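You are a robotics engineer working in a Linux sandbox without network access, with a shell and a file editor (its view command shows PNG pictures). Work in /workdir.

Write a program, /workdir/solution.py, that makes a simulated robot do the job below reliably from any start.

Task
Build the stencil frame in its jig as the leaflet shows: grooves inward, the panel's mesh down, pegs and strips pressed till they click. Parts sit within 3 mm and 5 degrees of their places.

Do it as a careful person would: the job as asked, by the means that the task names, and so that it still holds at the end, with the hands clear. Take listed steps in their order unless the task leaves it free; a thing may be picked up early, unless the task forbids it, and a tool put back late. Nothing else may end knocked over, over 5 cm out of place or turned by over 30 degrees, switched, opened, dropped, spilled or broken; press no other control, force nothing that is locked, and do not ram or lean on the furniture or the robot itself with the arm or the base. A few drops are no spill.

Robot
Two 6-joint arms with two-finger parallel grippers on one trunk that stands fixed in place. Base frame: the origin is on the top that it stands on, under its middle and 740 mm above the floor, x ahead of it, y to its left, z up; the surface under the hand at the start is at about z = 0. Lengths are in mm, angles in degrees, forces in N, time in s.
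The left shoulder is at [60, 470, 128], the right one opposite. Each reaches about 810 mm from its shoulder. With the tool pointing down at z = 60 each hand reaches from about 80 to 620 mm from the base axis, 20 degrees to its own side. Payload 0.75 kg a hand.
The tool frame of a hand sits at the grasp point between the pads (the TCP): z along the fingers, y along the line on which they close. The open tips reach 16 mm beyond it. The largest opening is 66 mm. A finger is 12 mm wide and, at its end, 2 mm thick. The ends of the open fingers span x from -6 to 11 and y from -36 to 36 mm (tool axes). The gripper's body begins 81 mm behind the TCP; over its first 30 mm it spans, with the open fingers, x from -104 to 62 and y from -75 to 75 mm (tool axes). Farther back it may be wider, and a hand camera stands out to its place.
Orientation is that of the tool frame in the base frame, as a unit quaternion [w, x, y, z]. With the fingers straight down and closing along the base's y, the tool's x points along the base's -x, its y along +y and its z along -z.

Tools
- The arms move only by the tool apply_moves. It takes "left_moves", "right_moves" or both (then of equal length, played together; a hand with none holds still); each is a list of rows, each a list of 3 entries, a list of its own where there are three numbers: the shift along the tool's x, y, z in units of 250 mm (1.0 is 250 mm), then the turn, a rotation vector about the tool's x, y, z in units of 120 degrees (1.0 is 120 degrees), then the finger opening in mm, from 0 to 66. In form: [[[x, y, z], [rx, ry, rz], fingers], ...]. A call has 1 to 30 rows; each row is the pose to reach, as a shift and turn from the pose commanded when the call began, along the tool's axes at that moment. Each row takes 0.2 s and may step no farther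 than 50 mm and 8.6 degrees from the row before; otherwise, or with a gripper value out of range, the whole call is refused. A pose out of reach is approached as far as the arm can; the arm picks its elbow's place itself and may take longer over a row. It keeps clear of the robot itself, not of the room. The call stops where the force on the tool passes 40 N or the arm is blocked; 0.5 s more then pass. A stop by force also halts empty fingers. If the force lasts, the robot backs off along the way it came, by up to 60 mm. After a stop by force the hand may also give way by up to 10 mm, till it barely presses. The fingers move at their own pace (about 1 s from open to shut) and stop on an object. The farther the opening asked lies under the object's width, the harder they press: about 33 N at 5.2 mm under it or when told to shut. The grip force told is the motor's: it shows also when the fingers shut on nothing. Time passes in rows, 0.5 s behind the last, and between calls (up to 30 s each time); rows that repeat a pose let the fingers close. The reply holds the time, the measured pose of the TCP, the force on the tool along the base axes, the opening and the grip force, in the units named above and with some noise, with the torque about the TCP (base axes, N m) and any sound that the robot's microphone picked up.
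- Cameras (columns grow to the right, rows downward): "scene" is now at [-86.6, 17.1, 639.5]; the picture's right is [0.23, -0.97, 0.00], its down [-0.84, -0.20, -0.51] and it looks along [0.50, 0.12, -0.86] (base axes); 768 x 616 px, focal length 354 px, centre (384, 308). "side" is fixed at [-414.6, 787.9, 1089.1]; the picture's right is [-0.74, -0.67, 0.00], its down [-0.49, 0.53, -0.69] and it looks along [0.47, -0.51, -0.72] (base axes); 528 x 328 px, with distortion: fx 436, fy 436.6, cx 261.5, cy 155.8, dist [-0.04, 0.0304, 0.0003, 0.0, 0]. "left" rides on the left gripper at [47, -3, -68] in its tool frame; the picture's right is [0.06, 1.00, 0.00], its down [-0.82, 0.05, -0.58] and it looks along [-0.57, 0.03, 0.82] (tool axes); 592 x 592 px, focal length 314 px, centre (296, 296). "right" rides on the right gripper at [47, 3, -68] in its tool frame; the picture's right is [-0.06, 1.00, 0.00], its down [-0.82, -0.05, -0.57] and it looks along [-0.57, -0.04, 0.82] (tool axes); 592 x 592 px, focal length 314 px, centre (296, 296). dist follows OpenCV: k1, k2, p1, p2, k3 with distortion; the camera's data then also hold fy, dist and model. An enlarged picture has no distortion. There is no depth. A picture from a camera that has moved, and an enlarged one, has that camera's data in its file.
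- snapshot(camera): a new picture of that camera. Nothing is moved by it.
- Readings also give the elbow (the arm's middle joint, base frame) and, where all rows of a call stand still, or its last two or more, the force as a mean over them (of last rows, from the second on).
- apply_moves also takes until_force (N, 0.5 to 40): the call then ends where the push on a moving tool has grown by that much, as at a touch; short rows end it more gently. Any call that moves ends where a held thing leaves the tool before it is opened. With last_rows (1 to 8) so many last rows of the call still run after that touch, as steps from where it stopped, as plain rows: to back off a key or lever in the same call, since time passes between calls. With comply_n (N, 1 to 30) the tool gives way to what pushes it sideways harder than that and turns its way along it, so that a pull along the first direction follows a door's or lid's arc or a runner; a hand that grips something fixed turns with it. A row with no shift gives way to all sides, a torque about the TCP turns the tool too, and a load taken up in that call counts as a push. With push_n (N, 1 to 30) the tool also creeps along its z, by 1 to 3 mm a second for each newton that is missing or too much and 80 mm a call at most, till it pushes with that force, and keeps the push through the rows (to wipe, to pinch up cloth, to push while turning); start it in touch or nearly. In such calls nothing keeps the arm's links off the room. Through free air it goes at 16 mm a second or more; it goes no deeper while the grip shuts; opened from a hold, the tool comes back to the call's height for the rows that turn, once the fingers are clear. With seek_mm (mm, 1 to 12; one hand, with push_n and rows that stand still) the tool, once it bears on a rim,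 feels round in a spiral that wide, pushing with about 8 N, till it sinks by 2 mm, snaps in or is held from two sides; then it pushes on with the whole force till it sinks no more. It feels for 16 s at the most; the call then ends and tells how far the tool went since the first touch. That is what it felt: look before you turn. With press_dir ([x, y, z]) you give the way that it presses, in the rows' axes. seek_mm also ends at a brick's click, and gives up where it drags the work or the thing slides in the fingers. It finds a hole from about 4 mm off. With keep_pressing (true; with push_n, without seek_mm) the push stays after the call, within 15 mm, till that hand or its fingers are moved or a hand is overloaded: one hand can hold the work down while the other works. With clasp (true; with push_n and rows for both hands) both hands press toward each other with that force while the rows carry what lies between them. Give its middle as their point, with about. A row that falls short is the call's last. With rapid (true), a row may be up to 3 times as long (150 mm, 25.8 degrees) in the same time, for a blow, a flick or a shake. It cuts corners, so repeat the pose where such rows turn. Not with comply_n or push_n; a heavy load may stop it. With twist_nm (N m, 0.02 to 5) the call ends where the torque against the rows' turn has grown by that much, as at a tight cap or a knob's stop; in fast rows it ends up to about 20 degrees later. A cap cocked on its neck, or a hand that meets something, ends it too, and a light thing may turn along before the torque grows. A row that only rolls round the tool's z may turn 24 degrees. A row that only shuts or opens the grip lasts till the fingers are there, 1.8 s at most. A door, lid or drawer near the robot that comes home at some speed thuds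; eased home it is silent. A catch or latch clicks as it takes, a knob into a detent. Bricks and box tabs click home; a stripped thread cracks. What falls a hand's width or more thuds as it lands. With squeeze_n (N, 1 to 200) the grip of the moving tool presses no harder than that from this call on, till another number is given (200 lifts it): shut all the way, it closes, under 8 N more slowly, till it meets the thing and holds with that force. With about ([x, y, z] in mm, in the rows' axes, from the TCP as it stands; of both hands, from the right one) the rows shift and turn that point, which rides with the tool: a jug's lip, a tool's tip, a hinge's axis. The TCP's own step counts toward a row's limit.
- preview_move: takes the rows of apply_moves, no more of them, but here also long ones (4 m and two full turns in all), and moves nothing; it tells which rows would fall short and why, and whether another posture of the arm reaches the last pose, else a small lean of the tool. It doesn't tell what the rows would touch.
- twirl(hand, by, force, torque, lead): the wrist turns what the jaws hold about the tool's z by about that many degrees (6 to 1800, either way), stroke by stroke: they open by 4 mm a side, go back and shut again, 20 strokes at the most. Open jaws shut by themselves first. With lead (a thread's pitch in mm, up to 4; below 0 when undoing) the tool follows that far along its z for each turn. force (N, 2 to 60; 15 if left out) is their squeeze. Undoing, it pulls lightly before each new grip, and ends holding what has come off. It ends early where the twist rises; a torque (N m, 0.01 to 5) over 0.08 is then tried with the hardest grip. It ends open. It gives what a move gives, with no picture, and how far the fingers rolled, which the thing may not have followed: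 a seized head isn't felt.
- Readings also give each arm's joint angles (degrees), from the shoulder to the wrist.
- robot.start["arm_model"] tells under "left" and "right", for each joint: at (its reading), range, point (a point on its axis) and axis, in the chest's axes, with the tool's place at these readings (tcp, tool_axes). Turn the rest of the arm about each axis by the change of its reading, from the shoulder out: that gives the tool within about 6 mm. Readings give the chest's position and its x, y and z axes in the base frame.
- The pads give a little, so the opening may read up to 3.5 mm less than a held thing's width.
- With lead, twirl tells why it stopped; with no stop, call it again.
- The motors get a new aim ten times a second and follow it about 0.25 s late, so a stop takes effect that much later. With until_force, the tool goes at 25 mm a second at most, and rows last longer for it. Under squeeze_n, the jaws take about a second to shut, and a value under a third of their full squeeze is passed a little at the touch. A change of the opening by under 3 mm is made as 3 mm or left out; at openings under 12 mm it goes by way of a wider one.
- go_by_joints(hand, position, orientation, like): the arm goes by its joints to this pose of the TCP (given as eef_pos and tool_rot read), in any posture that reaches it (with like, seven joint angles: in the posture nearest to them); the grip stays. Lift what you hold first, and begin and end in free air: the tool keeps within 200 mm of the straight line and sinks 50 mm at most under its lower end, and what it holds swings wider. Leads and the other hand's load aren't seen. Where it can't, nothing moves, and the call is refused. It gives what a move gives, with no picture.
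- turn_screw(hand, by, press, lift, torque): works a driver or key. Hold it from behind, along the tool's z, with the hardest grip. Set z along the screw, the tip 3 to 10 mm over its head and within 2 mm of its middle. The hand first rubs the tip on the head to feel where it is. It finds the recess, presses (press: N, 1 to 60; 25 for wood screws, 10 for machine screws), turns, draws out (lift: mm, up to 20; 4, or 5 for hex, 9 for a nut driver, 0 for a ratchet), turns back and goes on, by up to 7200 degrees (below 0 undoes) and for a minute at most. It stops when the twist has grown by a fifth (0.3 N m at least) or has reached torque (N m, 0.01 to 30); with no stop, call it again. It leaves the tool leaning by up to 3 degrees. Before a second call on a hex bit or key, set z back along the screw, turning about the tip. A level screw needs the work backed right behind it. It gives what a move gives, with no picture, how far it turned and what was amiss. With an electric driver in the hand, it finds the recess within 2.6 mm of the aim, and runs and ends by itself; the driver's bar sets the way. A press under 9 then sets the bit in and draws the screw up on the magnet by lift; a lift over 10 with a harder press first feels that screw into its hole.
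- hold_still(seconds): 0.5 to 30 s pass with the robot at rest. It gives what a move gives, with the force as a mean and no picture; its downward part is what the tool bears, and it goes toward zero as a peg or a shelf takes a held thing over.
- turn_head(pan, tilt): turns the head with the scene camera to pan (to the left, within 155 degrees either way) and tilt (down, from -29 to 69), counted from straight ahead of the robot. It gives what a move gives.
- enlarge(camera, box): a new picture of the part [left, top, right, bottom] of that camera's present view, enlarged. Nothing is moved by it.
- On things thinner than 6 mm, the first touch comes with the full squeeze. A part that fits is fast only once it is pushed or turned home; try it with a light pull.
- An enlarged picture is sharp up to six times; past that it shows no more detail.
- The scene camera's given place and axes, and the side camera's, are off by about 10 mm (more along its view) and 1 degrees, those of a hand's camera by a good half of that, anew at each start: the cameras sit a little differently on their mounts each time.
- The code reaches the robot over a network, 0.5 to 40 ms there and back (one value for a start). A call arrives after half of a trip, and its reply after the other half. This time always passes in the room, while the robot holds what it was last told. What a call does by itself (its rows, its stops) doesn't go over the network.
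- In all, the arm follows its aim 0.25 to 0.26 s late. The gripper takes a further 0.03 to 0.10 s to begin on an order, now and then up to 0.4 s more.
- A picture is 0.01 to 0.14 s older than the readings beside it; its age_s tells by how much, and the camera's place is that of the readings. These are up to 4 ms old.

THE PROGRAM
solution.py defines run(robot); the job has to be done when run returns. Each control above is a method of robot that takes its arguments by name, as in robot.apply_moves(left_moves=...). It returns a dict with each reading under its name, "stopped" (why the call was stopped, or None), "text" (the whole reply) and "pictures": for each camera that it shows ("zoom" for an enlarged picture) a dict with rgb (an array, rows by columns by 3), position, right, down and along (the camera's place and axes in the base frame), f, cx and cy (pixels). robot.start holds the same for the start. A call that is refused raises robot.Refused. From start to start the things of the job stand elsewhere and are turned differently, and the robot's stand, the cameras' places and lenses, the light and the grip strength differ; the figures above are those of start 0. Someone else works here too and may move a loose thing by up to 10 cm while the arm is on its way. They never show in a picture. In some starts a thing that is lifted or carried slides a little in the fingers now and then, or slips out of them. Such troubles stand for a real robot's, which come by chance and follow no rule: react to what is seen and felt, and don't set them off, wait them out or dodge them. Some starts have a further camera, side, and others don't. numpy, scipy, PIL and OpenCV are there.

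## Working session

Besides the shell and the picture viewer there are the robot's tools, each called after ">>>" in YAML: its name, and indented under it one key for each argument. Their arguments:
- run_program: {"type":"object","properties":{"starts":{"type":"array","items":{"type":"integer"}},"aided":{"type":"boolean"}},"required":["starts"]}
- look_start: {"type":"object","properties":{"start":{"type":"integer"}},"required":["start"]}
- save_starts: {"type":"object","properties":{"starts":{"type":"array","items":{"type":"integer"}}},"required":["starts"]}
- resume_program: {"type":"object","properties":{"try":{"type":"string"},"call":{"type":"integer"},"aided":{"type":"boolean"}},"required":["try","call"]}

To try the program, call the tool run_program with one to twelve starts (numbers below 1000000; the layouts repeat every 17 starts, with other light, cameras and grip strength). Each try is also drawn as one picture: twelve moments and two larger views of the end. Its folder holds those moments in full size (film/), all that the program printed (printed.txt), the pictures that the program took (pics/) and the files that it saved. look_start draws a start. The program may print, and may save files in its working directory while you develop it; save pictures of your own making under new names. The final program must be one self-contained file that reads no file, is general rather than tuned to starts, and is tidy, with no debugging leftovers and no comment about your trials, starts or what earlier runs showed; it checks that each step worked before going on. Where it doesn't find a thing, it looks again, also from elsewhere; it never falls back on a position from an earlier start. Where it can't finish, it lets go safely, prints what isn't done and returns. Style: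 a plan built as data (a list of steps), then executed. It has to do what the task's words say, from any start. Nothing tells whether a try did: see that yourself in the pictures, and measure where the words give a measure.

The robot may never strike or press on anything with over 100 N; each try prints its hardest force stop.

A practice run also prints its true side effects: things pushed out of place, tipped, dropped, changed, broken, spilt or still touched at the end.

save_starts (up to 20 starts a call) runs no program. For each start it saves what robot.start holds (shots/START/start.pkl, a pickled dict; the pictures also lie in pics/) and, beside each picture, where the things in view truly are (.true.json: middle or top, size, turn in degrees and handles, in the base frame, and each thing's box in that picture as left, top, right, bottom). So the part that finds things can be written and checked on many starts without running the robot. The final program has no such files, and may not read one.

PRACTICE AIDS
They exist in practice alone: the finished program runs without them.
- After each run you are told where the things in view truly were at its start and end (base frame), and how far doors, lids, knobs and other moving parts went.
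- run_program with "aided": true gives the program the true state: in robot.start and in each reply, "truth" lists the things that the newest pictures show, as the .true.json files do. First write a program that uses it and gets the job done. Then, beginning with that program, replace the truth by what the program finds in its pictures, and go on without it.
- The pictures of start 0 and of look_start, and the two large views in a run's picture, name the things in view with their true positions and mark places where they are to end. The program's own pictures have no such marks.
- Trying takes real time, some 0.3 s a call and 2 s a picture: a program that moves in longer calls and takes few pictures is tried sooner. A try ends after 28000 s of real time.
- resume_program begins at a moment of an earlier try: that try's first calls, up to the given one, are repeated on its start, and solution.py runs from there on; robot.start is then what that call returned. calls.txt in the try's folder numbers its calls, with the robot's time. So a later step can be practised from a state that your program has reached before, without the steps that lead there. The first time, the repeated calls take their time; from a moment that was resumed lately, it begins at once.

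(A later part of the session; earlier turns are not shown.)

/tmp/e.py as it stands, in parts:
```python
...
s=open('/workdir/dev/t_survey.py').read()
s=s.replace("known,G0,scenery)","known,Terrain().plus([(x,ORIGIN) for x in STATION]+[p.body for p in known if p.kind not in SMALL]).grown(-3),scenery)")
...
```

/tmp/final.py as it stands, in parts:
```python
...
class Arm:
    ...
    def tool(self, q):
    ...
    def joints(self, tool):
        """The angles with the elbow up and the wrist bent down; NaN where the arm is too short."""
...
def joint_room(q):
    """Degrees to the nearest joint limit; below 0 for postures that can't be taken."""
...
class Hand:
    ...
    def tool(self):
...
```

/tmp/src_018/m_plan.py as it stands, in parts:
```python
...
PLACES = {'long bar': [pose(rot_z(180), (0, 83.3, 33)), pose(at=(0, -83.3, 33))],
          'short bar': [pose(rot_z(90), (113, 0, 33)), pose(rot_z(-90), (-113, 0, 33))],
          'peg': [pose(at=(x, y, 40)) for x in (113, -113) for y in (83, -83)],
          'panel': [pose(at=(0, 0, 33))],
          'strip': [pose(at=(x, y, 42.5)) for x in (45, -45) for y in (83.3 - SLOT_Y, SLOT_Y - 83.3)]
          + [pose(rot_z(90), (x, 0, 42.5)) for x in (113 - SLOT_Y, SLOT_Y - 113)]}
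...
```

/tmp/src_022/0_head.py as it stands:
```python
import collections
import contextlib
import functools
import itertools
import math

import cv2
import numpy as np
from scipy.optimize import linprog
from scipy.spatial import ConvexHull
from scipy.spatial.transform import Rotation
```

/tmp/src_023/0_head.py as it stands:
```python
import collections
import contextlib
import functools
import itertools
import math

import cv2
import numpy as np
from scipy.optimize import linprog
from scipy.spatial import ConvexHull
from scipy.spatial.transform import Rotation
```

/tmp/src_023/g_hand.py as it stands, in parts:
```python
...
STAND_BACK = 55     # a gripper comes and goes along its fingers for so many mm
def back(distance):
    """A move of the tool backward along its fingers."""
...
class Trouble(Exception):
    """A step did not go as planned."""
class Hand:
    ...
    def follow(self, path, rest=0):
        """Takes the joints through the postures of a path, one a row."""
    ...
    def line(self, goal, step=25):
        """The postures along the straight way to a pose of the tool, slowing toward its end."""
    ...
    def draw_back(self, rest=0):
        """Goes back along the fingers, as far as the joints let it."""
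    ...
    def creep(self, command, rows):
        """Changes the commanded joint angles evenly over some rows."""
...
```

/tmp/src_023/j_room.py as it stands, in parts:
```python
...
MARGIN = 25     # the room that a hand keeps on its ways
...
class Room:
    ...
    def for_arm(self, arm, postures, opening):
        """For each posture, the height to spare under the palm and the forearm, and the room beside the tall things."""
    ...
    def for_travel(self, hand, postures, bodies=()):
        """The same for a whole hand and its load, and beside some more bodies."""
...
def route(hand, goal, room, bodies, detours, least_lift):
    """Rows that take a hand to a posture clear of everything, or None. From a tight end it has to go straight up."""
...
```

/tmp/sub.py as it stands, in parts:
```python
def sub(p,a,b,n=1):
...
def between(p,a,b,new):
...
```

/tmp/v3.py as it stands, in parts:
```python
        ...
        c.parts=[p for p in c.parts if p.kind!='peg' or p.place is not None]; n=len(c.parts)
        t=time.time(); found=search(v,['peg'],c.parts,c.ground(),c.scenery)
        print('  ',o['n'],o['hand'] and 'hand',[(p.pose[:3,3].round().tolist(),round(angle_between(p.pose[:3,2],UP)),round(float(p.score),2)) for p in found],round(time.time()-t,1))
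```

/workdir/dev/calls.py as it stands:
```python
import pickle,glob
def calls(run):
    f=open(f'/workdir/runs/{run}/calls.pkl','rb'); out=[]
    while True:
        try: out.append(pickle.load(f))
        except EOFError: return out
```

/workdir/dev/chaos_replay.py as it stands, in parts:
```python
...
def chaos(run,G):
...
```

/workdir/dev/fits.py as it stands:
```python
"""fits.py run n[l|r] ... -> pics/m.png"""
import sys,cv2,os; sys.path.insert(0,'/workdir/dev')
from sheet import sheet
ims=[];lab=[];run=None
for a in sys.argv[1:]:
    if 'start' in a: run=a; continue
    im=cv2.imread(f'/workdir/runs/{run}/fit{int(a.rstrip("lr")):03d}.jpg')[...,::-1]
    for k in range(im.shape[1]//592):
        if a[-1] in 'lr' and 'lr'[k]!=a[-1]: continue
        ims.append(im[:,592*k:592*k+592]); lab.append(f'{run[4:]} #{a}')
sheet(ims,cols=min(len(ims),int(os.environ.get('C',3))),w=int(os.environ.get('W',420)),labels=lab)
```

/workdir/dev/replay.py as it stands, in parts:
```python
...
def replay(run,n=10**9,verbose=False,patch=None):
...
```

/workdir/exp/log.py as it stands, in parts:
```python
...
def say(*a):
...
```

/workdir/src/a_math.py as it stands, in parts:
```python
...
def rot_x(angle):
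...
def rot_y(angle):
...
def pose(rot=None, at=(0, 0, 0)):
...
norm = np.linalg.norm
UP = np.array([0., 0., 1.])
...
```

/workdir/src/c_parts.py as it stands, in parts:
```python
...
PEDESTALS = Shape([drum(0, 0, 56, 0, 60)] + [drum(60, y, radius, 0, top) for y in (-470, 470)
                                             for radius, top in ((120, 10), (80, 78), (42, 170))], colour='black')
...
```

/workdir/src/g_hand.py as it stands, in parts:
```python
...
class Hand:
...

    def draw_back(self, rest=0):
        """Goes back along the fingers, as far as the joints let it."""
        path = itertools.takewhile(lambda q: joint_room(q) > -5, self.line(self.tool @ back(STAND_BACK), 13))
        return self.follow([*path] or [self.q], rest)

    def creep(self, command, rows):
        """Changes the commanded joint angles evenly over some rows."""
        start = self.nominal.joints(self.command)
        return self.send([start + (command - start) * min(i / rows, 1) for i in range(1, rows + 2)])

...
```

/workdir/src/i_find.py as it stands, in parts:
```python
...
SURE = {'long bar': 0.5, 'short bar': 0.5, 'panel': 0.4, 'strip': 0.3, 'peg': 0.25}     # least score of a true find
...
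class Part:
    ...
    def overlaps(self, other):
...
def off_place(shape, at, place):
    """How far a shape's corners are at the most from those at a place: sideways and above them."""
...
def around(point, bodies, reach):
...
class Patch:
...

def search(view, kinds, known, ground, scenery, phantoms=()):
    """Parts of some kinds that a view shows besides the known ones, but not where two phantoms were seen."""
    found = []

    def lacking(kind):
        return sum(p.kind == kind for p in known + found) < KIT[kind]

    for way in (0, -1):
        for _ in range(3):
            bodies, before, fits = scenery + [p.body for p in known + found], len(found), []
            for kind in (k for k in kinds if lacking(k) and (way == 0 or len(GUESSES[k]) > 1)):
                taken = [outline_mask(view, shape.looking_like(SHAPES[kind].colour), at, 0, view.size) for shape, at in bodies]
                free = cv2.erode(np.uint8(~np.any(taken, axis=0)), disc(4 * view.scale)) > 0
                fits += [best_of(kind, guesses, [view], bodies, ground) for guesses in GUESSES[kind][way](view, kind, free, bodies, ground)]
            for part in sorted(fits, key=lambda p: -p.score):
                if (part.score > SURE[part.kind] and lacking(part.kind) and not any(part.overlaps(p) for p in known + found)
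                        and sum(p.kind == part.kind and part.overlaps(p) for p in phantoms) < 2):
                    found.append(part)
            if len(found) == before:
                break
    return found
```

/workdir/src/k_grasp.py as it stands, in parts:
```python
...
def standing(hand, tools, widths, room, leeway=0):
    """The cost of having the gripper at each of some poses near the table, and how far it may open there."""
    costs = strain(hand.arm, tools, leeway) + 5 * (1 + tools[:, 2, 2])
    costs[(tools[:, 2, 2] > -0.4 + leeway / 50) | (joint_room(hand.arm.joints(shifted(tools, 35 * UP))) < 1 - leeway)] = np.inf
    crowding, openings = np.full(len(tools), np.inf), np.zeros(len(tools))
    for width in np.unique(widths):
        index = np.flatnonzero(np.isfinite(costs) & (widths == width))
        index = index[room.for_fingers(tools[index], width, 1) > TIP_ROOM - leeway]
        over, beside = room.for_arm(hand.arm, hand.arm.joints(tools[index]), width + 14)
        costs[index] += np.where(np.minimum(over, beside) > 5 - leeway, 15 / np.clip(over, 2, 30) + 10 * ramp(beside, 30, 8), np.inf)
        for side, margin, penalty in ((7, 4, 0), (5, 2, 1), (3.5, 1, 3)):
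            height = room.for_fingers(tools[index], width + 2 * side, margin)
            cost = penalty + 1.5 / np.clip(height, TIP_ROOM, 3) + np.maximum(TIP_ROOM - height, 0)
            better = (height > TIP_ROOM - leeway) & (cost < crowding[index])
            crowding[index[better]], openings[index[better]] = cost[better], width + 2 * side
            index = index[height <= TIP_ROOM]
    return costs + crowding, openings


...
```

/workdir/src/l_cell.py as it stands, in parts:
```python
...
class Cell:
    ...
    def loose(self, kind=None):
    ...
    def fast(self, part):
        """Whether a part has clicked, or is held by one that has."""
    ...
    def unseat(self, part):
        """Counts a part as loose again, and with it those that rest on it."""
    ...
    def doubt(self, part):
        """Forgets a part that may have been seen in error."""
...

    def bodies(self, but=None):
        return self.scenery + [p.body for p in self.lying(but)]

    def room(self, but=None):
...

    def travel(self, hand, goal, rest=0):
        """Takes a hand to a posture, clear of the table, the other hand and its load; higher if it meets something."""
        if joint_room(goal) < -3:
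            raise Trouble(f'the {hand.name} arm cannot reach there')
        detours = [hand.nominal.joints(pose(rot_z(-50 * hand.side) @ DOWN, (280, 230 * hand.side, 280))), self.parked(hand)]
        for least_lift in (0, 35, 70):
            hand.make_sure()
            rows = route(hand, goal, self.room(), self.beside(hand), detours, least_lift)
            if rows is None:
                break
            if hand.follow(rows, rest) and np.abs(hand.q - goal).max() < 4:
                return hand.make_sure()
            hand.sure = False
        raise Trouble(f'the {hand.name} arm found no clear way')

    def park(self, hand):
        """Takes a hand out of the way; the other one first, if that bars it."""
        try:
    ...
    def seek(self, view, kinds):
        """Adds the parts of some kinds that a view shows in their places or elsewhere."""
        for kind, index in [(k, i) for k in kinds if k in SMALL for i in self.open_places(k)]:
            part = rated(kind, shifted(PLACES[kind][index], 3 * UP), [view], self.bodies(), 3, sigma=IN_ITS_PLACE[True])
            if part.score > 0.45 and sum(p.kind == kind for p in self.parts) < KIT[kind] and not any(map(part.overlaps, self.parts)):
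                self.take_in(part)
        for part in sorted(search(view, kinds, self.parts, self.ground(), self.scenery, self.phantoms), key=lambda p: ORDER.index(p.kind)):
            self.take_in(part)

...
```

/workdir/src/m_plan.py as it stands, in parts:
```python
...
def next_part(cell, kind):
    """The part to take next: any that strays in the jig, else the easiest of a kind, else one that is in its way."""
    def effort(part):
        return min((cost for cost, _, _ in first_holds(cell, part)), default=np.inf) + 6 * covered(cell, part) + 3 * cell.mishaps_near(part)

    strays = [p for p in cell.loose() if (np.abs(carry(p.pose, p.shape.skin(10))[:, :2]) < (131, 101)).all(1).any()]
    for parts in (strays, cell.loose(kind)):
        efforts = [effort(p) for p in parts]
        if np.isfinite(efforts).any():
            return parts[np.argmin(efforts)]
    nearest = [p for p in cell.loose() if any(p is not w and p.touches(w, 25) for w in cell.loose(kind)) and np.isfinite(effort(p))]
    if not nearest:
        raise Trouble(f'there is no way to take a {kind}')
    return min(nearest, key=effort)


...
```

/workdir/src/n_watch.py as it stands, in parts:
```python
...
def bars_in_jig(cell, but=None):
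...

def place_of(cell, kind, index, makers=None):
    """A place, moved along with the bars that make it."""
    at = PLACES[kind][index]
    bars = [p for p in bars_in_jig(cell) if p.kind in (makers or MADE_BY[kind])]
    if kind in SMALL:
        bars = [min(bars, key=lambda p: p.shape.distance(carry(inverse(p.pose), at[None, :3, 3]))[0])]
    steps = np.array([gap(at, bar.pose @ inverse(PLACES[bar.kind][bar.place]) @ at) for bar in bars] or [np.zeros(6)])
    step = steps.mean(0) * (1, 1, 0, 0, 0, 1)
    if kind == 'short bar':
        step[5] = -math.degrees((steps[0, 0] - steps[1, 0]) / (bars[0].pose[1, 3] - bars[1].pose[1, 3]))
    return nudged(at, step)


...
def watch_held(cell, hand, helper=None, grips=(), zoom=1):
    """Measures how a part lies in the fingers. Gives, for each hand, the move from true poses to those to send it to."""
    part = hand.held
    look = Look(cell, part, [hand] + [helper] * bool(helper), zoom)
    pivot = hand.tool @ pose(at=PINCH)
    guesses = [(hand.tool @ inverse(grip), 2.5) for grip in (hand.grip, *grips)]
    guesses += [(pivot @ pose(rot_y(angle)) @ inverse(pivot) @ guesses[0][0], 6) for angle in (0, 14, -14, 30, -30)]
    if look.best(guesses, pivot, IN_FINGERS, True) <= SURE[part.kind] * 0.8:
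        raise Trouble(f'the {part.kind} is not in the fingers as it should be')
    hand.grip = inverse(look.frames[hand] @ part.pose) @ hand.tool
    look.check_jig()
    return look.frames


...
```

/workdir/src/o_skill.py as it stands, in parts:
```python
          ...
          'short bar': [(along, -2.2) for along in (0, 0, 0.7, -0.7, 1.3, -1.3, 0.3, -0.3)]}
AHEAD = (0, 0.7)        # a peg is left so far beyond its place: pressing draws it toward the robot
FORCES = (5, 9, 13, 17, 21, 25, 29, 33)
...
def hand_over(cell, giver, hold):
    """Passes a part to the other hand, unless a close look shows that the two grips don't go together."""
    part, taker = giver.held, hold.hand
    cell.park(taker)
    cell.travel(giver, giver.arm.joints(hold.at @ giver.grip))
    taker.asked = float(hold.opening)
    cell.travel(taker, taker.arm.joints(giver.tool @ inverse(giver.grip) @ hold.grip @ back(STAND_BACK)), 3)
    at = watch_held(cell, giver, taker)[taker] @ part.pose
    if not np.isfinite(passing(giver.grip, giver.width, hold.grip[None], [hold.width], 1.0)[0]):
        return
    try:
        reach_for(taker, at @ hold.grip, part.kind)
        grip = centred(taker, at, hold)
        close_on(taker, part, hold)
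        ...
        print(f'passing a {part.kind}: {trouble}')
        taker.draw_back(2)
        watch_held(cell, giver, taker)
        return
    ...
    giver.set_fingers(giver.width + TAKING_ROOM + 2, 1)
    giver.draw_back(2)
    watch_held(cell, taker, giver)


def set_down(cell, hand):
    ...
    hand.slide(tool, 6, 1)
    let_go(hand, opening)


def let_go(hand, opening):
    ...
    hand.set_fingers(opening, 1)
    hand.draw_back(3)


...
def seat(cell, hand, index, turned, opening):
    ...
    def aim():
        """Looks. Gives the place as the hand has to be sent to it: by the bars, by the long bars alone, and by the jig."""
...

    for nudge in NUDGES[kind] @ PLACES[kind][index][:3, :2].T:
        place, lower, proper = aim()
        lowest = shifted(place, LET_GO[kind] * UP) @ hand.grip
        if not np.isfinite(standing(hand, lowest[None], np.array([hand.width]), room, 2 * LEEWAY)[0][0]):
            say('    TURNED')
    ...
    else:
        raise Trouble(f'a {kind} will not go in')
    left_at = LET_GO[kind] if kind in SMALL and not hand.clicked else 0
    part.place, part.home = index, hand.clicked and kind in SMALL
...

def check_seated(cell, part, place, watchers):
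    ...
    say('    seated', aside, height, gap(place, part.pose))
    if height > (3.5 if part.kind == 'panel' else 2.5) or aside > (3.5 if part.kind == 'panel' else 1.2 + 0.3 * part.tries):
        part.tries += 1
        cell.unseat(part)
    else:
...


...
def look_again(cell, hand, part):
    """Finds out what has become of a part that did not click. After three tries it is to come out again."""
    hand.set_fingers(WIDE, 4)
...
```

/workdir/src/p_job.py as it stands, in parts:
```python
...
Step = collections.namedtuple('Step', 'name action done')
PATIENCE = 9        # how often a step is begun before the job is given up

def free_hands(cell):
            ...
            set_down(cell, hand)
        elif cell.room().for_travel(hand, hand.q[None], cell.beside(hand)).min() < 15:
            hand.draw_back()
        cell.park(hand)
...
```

```bash
cd /workdir && C=3 W=520 python3 dev/fits.py 023_start110 20 23r 023_start108 47 48 2>&1 | tail -1
```

```text
(no output)
```

View /workdir/pics/m.png

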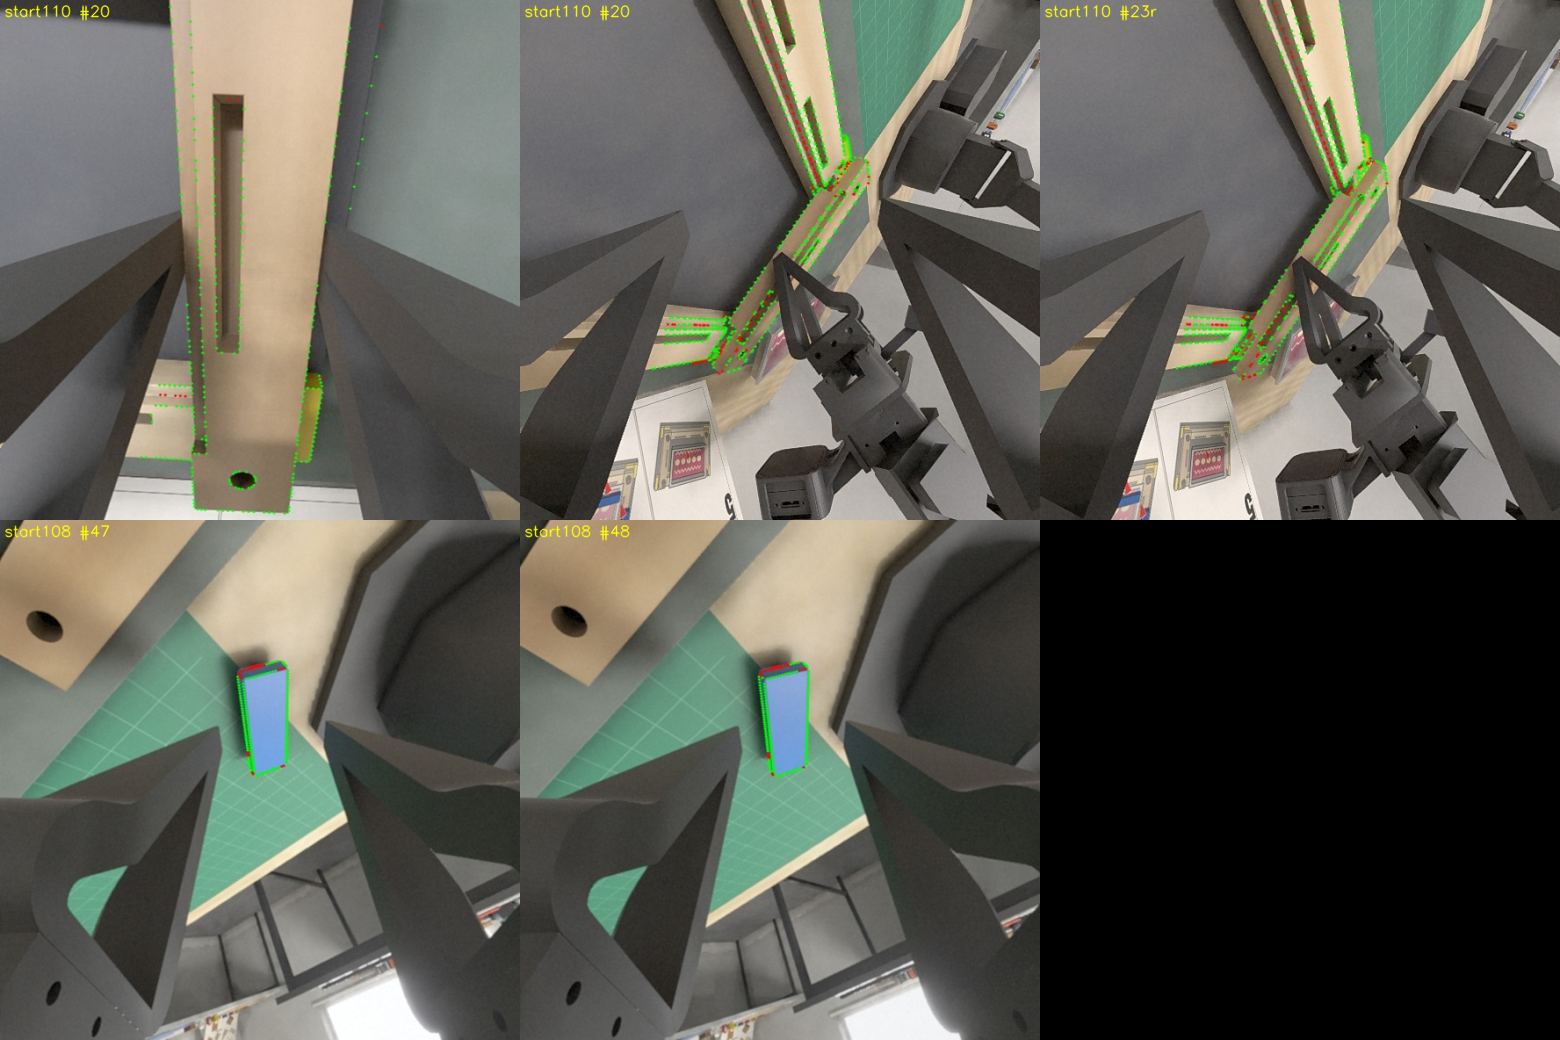

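```bash
cd /workdir && cat > /tmp/r110.py <<'EOF'
import sys; sys.path.insert(0,'/workdir/dev')
from replay import replay
from chaos_replay import chaos
import numpy as np
run=sys.argv[1]
def patch(G):
    chaos(run,G); e0=G['enter']; B={}
    b0=G['Look'].best
    def best(s,*a):
        r=b0(s,*a); B['bars']=s.bars; B['fr']=s.frames[s.hands[0]]; return r
    G['Look'].best=best
    def enter(hand,place):
        d=e0(hand,place)
        if hand.held.kind=='short bar':
            at=G['inverse'](B['fr'])@hand.tool@G['inverse'](hand.grip); x=at[0,3]
            L=sorted([b for b in B['bars'] if b.kind=='long bar'],key=lambda b:b.place)
            faces=[G['carry'](b.pose,((-x if b.place==0 else x),17,0))[1] for b in L]
            print(hand.robot.n,'x %.1f y %.1f yaw %.1f depth %.1f | faces %.1f %.1f gap %.1f | room %.1f %.1f | long x %.1f %.1f'%(x,at[1,3],(np.degrees(np.arctan2(at[1,0],at[0,0]))%180)-90,d,*faces,faces[0]-faces[1],faces[0]-at[1,3]-65.3,at[1,3]-65.3-faces[1],L[0].pose[0,3],L[1].pose[0,3]))
        return d
    G['enter']=enter
replay(run,int(sys.argv[2]),patch=patch)
EOF
OMP_NUM_THREADS=1 python3 /tmp/r110.py 023_start110 690 | grep -v "^seat" | awk 'NR<=3 || NR%2==0 || NR>33'
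```

```text
160 x 116.3 y 0.5 yaw -0.3 depth 2.9 | faces 66.4 -65.7 gap 132.1 | room 0.6 0.9 | long x 0.4 0.0
202 x -114.0 y 2.9 yaw 1.0 depth -0.1 | faces 66.7 -60.4 gap 127.2 | room -1.5 -1.9 | long x -0.9 0.0
210 x -113.8 y 4.0 yaw 0.7 depth -0.4 | faces 66.8 -60.0 gap 126.9 | room -2.4 -1.3 | long x -0.5 -0.4
218 x -114.1 y 2.7 yaw 0.7 depth -0.1 | faces 66.8 -60.0 gap 126.9 | room -1.1 -2.6 | long x -0.3 -0.4
229 x -114.5 y 2.4 yaw 0.7 depth -0.2 | faces 66.8 -60.1 gap 126.9 | room -0.8 -2.9 | long x -0.3 -0.2
248 x -114.0 y 2.9 yaw 0.9 depth -0.5 | faces 66.8 -60.3 gap 127.1 | room -1.3 -2.1 | long x -0.4 -0.3
292 x -114.2 y 2.2 yaw 0.9 depth -0.2 | faces 66.9 -60.6 gap 127.5 | room -0.7 -2.5 | long x -0.9 -0.1
307 x -115.5 y 3.3 yaw 1.3 depth -0.5 | faces 66.9 -60.3 gap 127.1 | room -1.8 -1.7 | long x -1.0 -0.6
324 x -115.3 y 1.2 yaw 0.7 depth 3.4 | faces 66.8 -59.9 gap 126.7 | room 0.3 -4.2 | long x -0.5 -0.2
341 x -113.2 y 3.4 yaw 0.8 depth -0.2 | faces 66.7 -59.7 gap 126.4 | room -2.0 -2.2 | long x 0.4 0.7
391 x -113.2 y 4.3 yaw 1.2 depth -2.3 | faces 66.7 -59.7 gap 126.4 | room -2.9 -1.3 | long x -0.3 0.6
405 x -114.4 y 2.4 yaw 0.6 depth -0.6 | faces 66.8 -60.2 gap 127.0 | room -0.9 -2.7 | long x -0.1 -0.3
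423 x -114.9 y 1.1 yaw 0.9 depth 3.3 | faces 66.9 -60.0 gap 126.9 | room 0.5 -4.2 | long x 0.3 -0.3
444 x -112.0 y 3.2 yaw 0.2 depth -0.4 | faces 67.0 -59.9 gap 126.9 | room -1.5 -2.2 | long x 1.4 0.9
494 x -112.3 y 3.5 yaw 0.0 depth -0.2 | faces 66.6 -59.9 gap 126.5 | room -2.2 -1.9 | long x 1.3 0.9
507 x -112.8 y 3.1 yaw 1.0 depth -2.4 | faces 67.4 -59.8 gap 127.2 | room -1.0 -2.4 | long x 1.4 1.2
523 x -112.5 y 2.9 yaw -0.0 depth -0.5 | faces 67.1 -61.8 gap 128.9 | room -1.1 -0.6 | long x 1.7 0.9
538 x -112.8 y 2.3 yaw 0.4 depth -0.5 | faces 66.9 -62.3 gap 129.2 | room -0.7 -0.7 | long x 1.7 0.8
585 x -114.2 y 1.8 yaw -0.2 depth 2.5 | faces 66.6 -63.4 gap 130.0 | room -0.5 -0.1 | long x 1.5 1.0
593 x -113.1 y 1.9 yaw 0.1 depth 1.6 | faces 66.7 -63.4 gap 130.1 | room -0.6 0.0 | long x 1.4 1.2
600 x -113.0 y 0.3 yaw 0.1 depth 3.6 | faces 66.9 -63.4 gap 130.3 | room 1.2 -1.6 | long x 1.7 1.3
609 x -112.8 y 1.6 yaw -0.5 depth 2.4 | faces 66.8 -63.3 gap 130.2 | room -0.1 -0.3 | long x 1.9 0.3
616 x -113.4 y 1.0 yaw -0.1 depth 4.4 | faces 66.7 -63.9 gap 130.5 | room 0.3 -0.4 | long x 1.7 0.5
655 x 116.2 y 0.4 yaw -0.0 depth 3.9 | faces 66.8 -64.6 gap 131.4 | room 1.1 -0.3 | long x 1.4 0.4
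663 x 116.4 y 1.1 yaw -0.6 depth 6.3 | faces 66.8 -64.4 gap 131.2 | room 0.4 0.3 | long x 1.0 -0.4
```

```bash
cd /workdir && cat > /tmp/e9.py <<'EOF'
import sys; sys.path.insert(0,'/workdir/dev')
from sub import *
# credible finds
sub('src/i_find.py','''def search(view, kinds, known, ground, scenery, phantoms=()):
    """Parts of some kinds that a view shows besides the known ones, but not where two phantoms were seen."""''','''def search(view, kinds, known, ground, scenery, credible):
    """The credible parts of some kinds that a view shows besides the known ones."""''')
sub('src/i_find.py','''                if (part.score > SURE[part.kind] and lacking(part.kind) and not any(part.overlaps(p) for p in known + found)
                        and sum(p.kind == part.kind and part.overlaps(p) for p in phantoms) < 2):
''','''                if credible(part) and lacking(part.kind) and not any(part.overlaps(p) for p in known + found):
''')
sub('src/l_cell.py',"self.scenery, self.phantoms), key","self.scenery, self.credible), key")
sub('src/l_cell.py',"    def bodies(self, but=None):",'''    def credible(self, part):
        """Whether a part is well seen, and neither at the foot of an arm nor where two were seen in error."""
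        return (part.score > SURE[part.kind] and not around(part.pose[:3, 3] * (1, 1, 0), [(PEDESTALS, self.base)], 4)
                and sum(p.kind == part.kind and part.overlaps(p) for p in self.phantoms) < 2)

    def bodies(self, but=None):''')
sub('src/m_plan.py',"""    if not nearest:
        raise""","""    if not nearest:
        for part in cell.loose(kind):
            cell.doubt(part)
        raise""")
sub('src/p_job.py','PATIENCE = 9 ','PATIENCE = 14')
# bars that have been pushed aside
sub('src/n_watch.py','def place_of(','''def check_bars(cell, tolerance):
    """Counts the bar that is farthest from its place as loose again, if that is too far and no peg holds it."""
    offsets = {p: off_place(p.shape, p.pose, PLACES[p.kind][p.place])[0] for p in bars_in_jig(cell) if not cell.fast(p)}
    say('    bars', [round(float(x), 1) for x in offsets.values()])
    if max(offsets.values(), default=0) > tolerance:
        bar = max(offsets, key=offsets.get)
        cell.unseat(bar)
        raise Trouble(f'a {bar.kind} has been pushed out of its place')


def place_of(''')
sub('src/o_skill.py',"""        place, lower, proper = aim()
""","""        place, lower, proper = aim()
        check_bars(cell, 3.6)
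""")
sub('src/o_skill.py',"""    else:
        raise Trouble(f'a {kind} will not go in')""","""    else:
        check_bars(cell, 1.3)
        raise Trouble(f'a {kind} will not go in')""")
sub('src/o_skill.py',"""    if height > (3.5 if part.kind == 'panel' else 2.5) or aside > (3.5 if part.kind == 'panel' else 1.2 + 0.3 * part.tries):""",
"""    if aside > WELL_LAID[part.kind][0] + 0.3 * part.tries or height > WELL_LAID[part.kind][1]:""")
sub('src/o_skill.py',"AHEAD = (0, 0.7) ","WELL_LAID = {'long bar': (1.2, 2.5), 'short bar': (1.9, 2.5), 'panel': (3.5, 3.5)}      # how far aside and how high a corner may end\nAHEAD = (0, 0.7) ")
# strips the wrong way up
sub('src/n_watch.py',"""    guesses += [(pivot @ pose(rot_y(angle))""","""    guesses += [(guesses[0][0] @ pose(rot_x(180), 9 * UP), 2.5)] * (part.kind == 'strip' and helper is not None)      # the other way up
    guesses += [(pivot @ pose(rot_y(angle))""")
sub('src/o_skill.py',"    part.tries += 1\n    part.home = hand.clicked or part.tries > 2","    part.tries += 3 if kind == 'strip' and proud > 7.5 else 1\n    part.home = hand.clicked or part.tries > 2")
sub('src/o_skill.py',"After three tries it is to come out again.","After three tries, or one on the rim, it is to come out again.")
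# drawing back, and getting out of a corner
between('src/g_hand.py','    def draw_back(','    def creep(','')
sub('src/l_cell.py','    def travel(self, hand, goal, rest=0):','''    def draw_back(self, hand, rest=0):
        """Takes a hand back along its fingers, as far as its joints and the tall things let it."""
        path = np.array([hand.q, *itertools.takewhile(lambda q: joint_room(q) > -5, hand.line(hand.tool @ back(STAND_BACK), 13))])
        beside = self.room().for_arm(hand.arm, path, hand.opening)[1]
        hand.follow(path[np.cumprod(beside >= min(beside[0], 0)) > 0], rest)

    def travel(self, hand, goal, rest=0):''')
sub('src/l_cell.py',"""            rows = route(hand, goal, self.room(), self.beside(hand), detours, least_lift)
            if rows is None:
                break
""","""            rows = route(hand, goal, self.room(), self.beside(hand), detours, least_lift)
            if rows is None:
                way_out = into_the_open(hand, self.room(), self.beside(hand), self.rng)
                say('    OPEN', hand.name, len(way_out))
                if not way_out or not hand.follow(way_out):
                    break
                rows = route(hand, goal, self.room(), self.beside(hand), detours, least_lift)
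            if rows is None:
                break
""")
open('/workdir/src/j_room.py','a').write('''

def into_the_open(hand, room, bodies, rng):
    """Small steps that take a hand out of a tight corner, each to where there is more room both under and beside it."""
    path = [hand.q]
    for _ in range(12):
        steps = rng.normal(0, 1, (300, 6)) * (1, 1, 1.5, 3, 3, 3) * (np.arange(300) > 0)[:, None]
        spare = np.minimum(room.for_travel(hand, path[-1] + steps, bodies), MARGIN + 5)
        allowed = (spare >= spare[:, :1]).all(0) & (joint_room(path[-1] + steps) >= min(joint_room(path[-1]), 0))
        gains = np.where(allowed, (spare - spare[:, :1]).sum(0) - norm(steps, axis=1) / 3, 0)
        if gains.max() < 1:
            break
        path.append(path[-1] + steps[gains.argmax()])
    return path[1:]
''')
sub('src/o_skill.py','taker.draw_back(2)','cell.draw_back(taker, 2)')
sub('src/o_skill.py','giver.draw_back(2)','cell.draw_back(giver, 2)')
sub('src/o_skill.py','hand.draw_back(3)','cell.draw_back(hand, 3)')
sub('src/o_skill.py','let_go(hand, opening)','let_go(cell, hand, opening)',0)
sub('src/p_job.py',"""        elif cell.room().for_travel(hand, hand.q[None], cell.beside(hand)).min() < 15:
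            hand.draw_back()""","""        elif cell.room().for_travel(hand, hand.q[None], cell.beside(hand)).min() < 15:
            cell.draw_back(hand)""")
sub('src/k_grasp.py',"""        costs[index] += np.where(np.minimum(over, beside)""","""        beside = np.minimum(beside, room.for_arm(hand.arm, hand.arm.joints(tools[index] @ back(STAND_BACK)), width + 14)[1] + 3)
        costs[index] += np.where(np.minimum(over, beside)""")
EOF
python3 /tmp/e9.py && sed -i 's/c.ground(),c.scenery)/c.ground(),c.scenery,c.credible)/' /tmp/v3.py && grep -n "search(" dev/*.py | cut -c1-160; export OMP_NUM_THREADS=1; python3 /tmp/v3.py | grep -v hand > /tmp/l1.txt & python3 dev/dry.py -f 3 6 15; wait; cat /tmp/l1.txt
```

```text
dev/final.py:11:        if re.search(r'\b%s\('%w,l) or w in('dbg','truth','pickle') and w in l: print('LEFT',i+1,l)
dev/mkcells.py:8:    for ks in (['long bar','short bar','panel'],['strip'],['peg']): known+=search(v,ks,known,G0,scenery)
dev/t_survey.py:11:        t0=time.time(); known+=search(v,[k for k in ks if k in kinds],known,Terrain().plus(STATION+[p.body for p in known if p.kind not in SM
[] 3 calls 377 rows 3190 pics 112 cpu 34
[] 6 calls 379 rows 3144 pics 108 cpu 38
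[] 15 calls 378 rows 3133 pics 108 cpu 25
102 true [[-12.0, -23.0, 32.0]]
   432 None [([372.0, -73.0, 27.0], 5, 0.78), ([-12.0, -23.0, 32.0], 92, 0.49)] 1.5
   492 None [([-12.0, -23.0, 32.0], 92, 0.5)] 1.1
107 true [[-39.0, -33.0, 38.0]]
   322 None [([295.0, 23.0, 19.0], 93, 0.66), ([-39.0, -33.0, 38.0], 180, 0.54)] 2.5
   383 None [([-39.0, -33.0, 37.0], 180, 0.55)] 2.1
108 true [[18.0, -14.0, 38.0]]
   287 None [([374.0, -177.0, 15.0], 179, 0.73), ([304.0, -161.0, 18.0], 92, 0.54), ([145.0, -226.0, 7.0], 73, 0.54), ([19.0, -14.0, 38.0], 179, 0.49)] 2.1
   475 None [([19.0, -14.0, 38.0], 179, 0.51)] 1.1
116 true [[82.0, -33.0, 32.0]]
   516 None [([82.0, -33.0, 32.0], 93, 0.44)] 0.7
   522 None [([82.0, -33.0, 32.0], 93, 0.44)] 0.7
117 true [[36.0, -4.0, 38.0], [-16.0, -14.0, 32.0]]
   288 None [([280.0, 181.0, 9.0], 91, 0.74), ([36.0, -4.0, 38.0], 179, 0.52), ([-16.0, -14.0, 32.0], 92, 0.48)] 1.6
   350 None [([36.0, -4.0, 37.0], 179, 0.53), ([-16.0, -14.0, 32.0], 91, 0.43)] 1.1
```

```bash
cd /workdir && ls && wc -l src/*.py && ls dev exp && cat dev/final.py && cat dev/build.py
```

```text
dev
exp
pics
runs
shots
solution.py
src
start0
    11 src/0_head.py
    84 src/a_math.py
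   117 src/b_shape.py
   100 src/c_parts.py
   233 src/d_fit.py
   101 src/e_arm.py
    68 src/f_terrain.py
   196 src/g_hand.py
   106 src/h_survey.py
   244 src/i_find.py
   162 src/j_room.py
   198 src/k_grasp.py
   309 src/l_cell.py
   111 src/m_plan.py
   178 src/n_watch.py
   355 src/o_skill.py
    81 src/p_job.py
  2654 total
dev:
__pycache__
armdata.pkl
armdata.py
armfit.py
armfit2.py
barpos.py
body.pkl
body.py
build.py
calls.py
chains.py
chaos_replay.py
drift.py
dry.py
dumplying.py
dumpviews.py
final.py
fits.py
geom.py
geomfit.py
heads_018_start0.pkl
heads_018_start6.pkl
kin0.py
layouts.pkl
load.py
mkcells.py
panelrect.pkl
play.py
plot.py
rdry.py
replay.py
routes.py
sheet.py
shorts.py
station.pkl
stats.py
stiff.py
sub.py
t_cal.py
t_lying.py
t_plan.py
t_slid.py
t_survey.py
views.py

exp:
body.py
chaos.py
e1.py
e2.py
log.py
servo.py
steps.py
"""final.py [out]: the program without its debug lines."""
import glob,sys,re,ast,builtins
out=sys.argv[1] if len(sys.argv)>1 else '/workdir/solution.py'
parts=[open(f).read().strip('\n') for f in sorted(glob.glob('/workdir/src/*.py'))]
lines=[l for l in '\n\n\n'.join(parts).split('\n') if not l.lstrip().startswith('say(')]
txt='\n'.join(re.sub(r'\bdbg(, dbg)* = ','',l) for l in lines)+'\n'
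tree=ast.parse(txt); open(out,'w').write(txt)
print(len(lines),'lines; longest',max(map(len,lines)))
for w in ('say','show','blame','dbg','truth','pickle','open'):
    for i,l in enumerate(txt.split('\n')):
        if re.search(r'\b%s\('%w,l) or w in('dbg','truth','pickle') and w in l: print('LEFT',i+1,l)
names=lambda n,c:[x.id for x in ast.walk(n) if isinstance(x,ast.Name) and isinstance(x.ctx,c)]
loaded=set(names(tree,ast.Load))|{x.attr for x in ast.walk(tree) if isinstance(x,ast.Attribute) and isinstance(x.ctx,ast.Load)}
stored=set(names(tree,ast.Store))|{a.arg for a in ast.walk(tree) if isinstance(a,ast.arg)}|set(dir(builtins))
for n in ast.walk(tree):
    if isinstance(n,(ast.FunctionDef,ast.ClassDef)):
        stored.add(n.name)
        if n.name not in loaded and not n.name.startswith('__') and n.name!='run': print('unused def',n.name)
    if isinstance(n,ast.ExceptHandler): stored.add(n.name)
    if isinstance(n,ast.alias):
        stored.add(n.asname or n.name)
        if (n.asname or n.name) not in loaded: print('unused import',n.name)
    if isinstance(n,ast.FunctionDef):
        u=(set(names(n,ast.Store))|{a.arg for a in n.args.args})-set(names(n,ast.Load))-{'_','self'}
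        if u: print('unused local',n.name,u)
    if isinstance(n,ast.Attribute) and isinstance(n.ctx,ast.Store) and n.attr not in loaded: print('unused attr',n.attr)
for n in tree.body:
    if isinstance(n,ast.Assign):
        for x in names(n,ast.Store):
            if x not in loaded: print('unused global',x)
print('undefined',set(names(tree,ast.Load))-stored)
import glob,sys
extra=sys.argv[1:]
head=open('/workdir/src/0_head.py').read()
body=[open(f).read().strip('\n') for f in sorted(glob.glob('/workdir/src/*.py'))[1:]]
txt=head.strip('\n')+'\n\n\n'+'\n\n\n'.join(body)+'\n'
for e in extra: txt+='\n\n'+open(e).read()
open('/workdir/solution.py','w').write(txt); print(len(txt.splitlines()),'lines')
```

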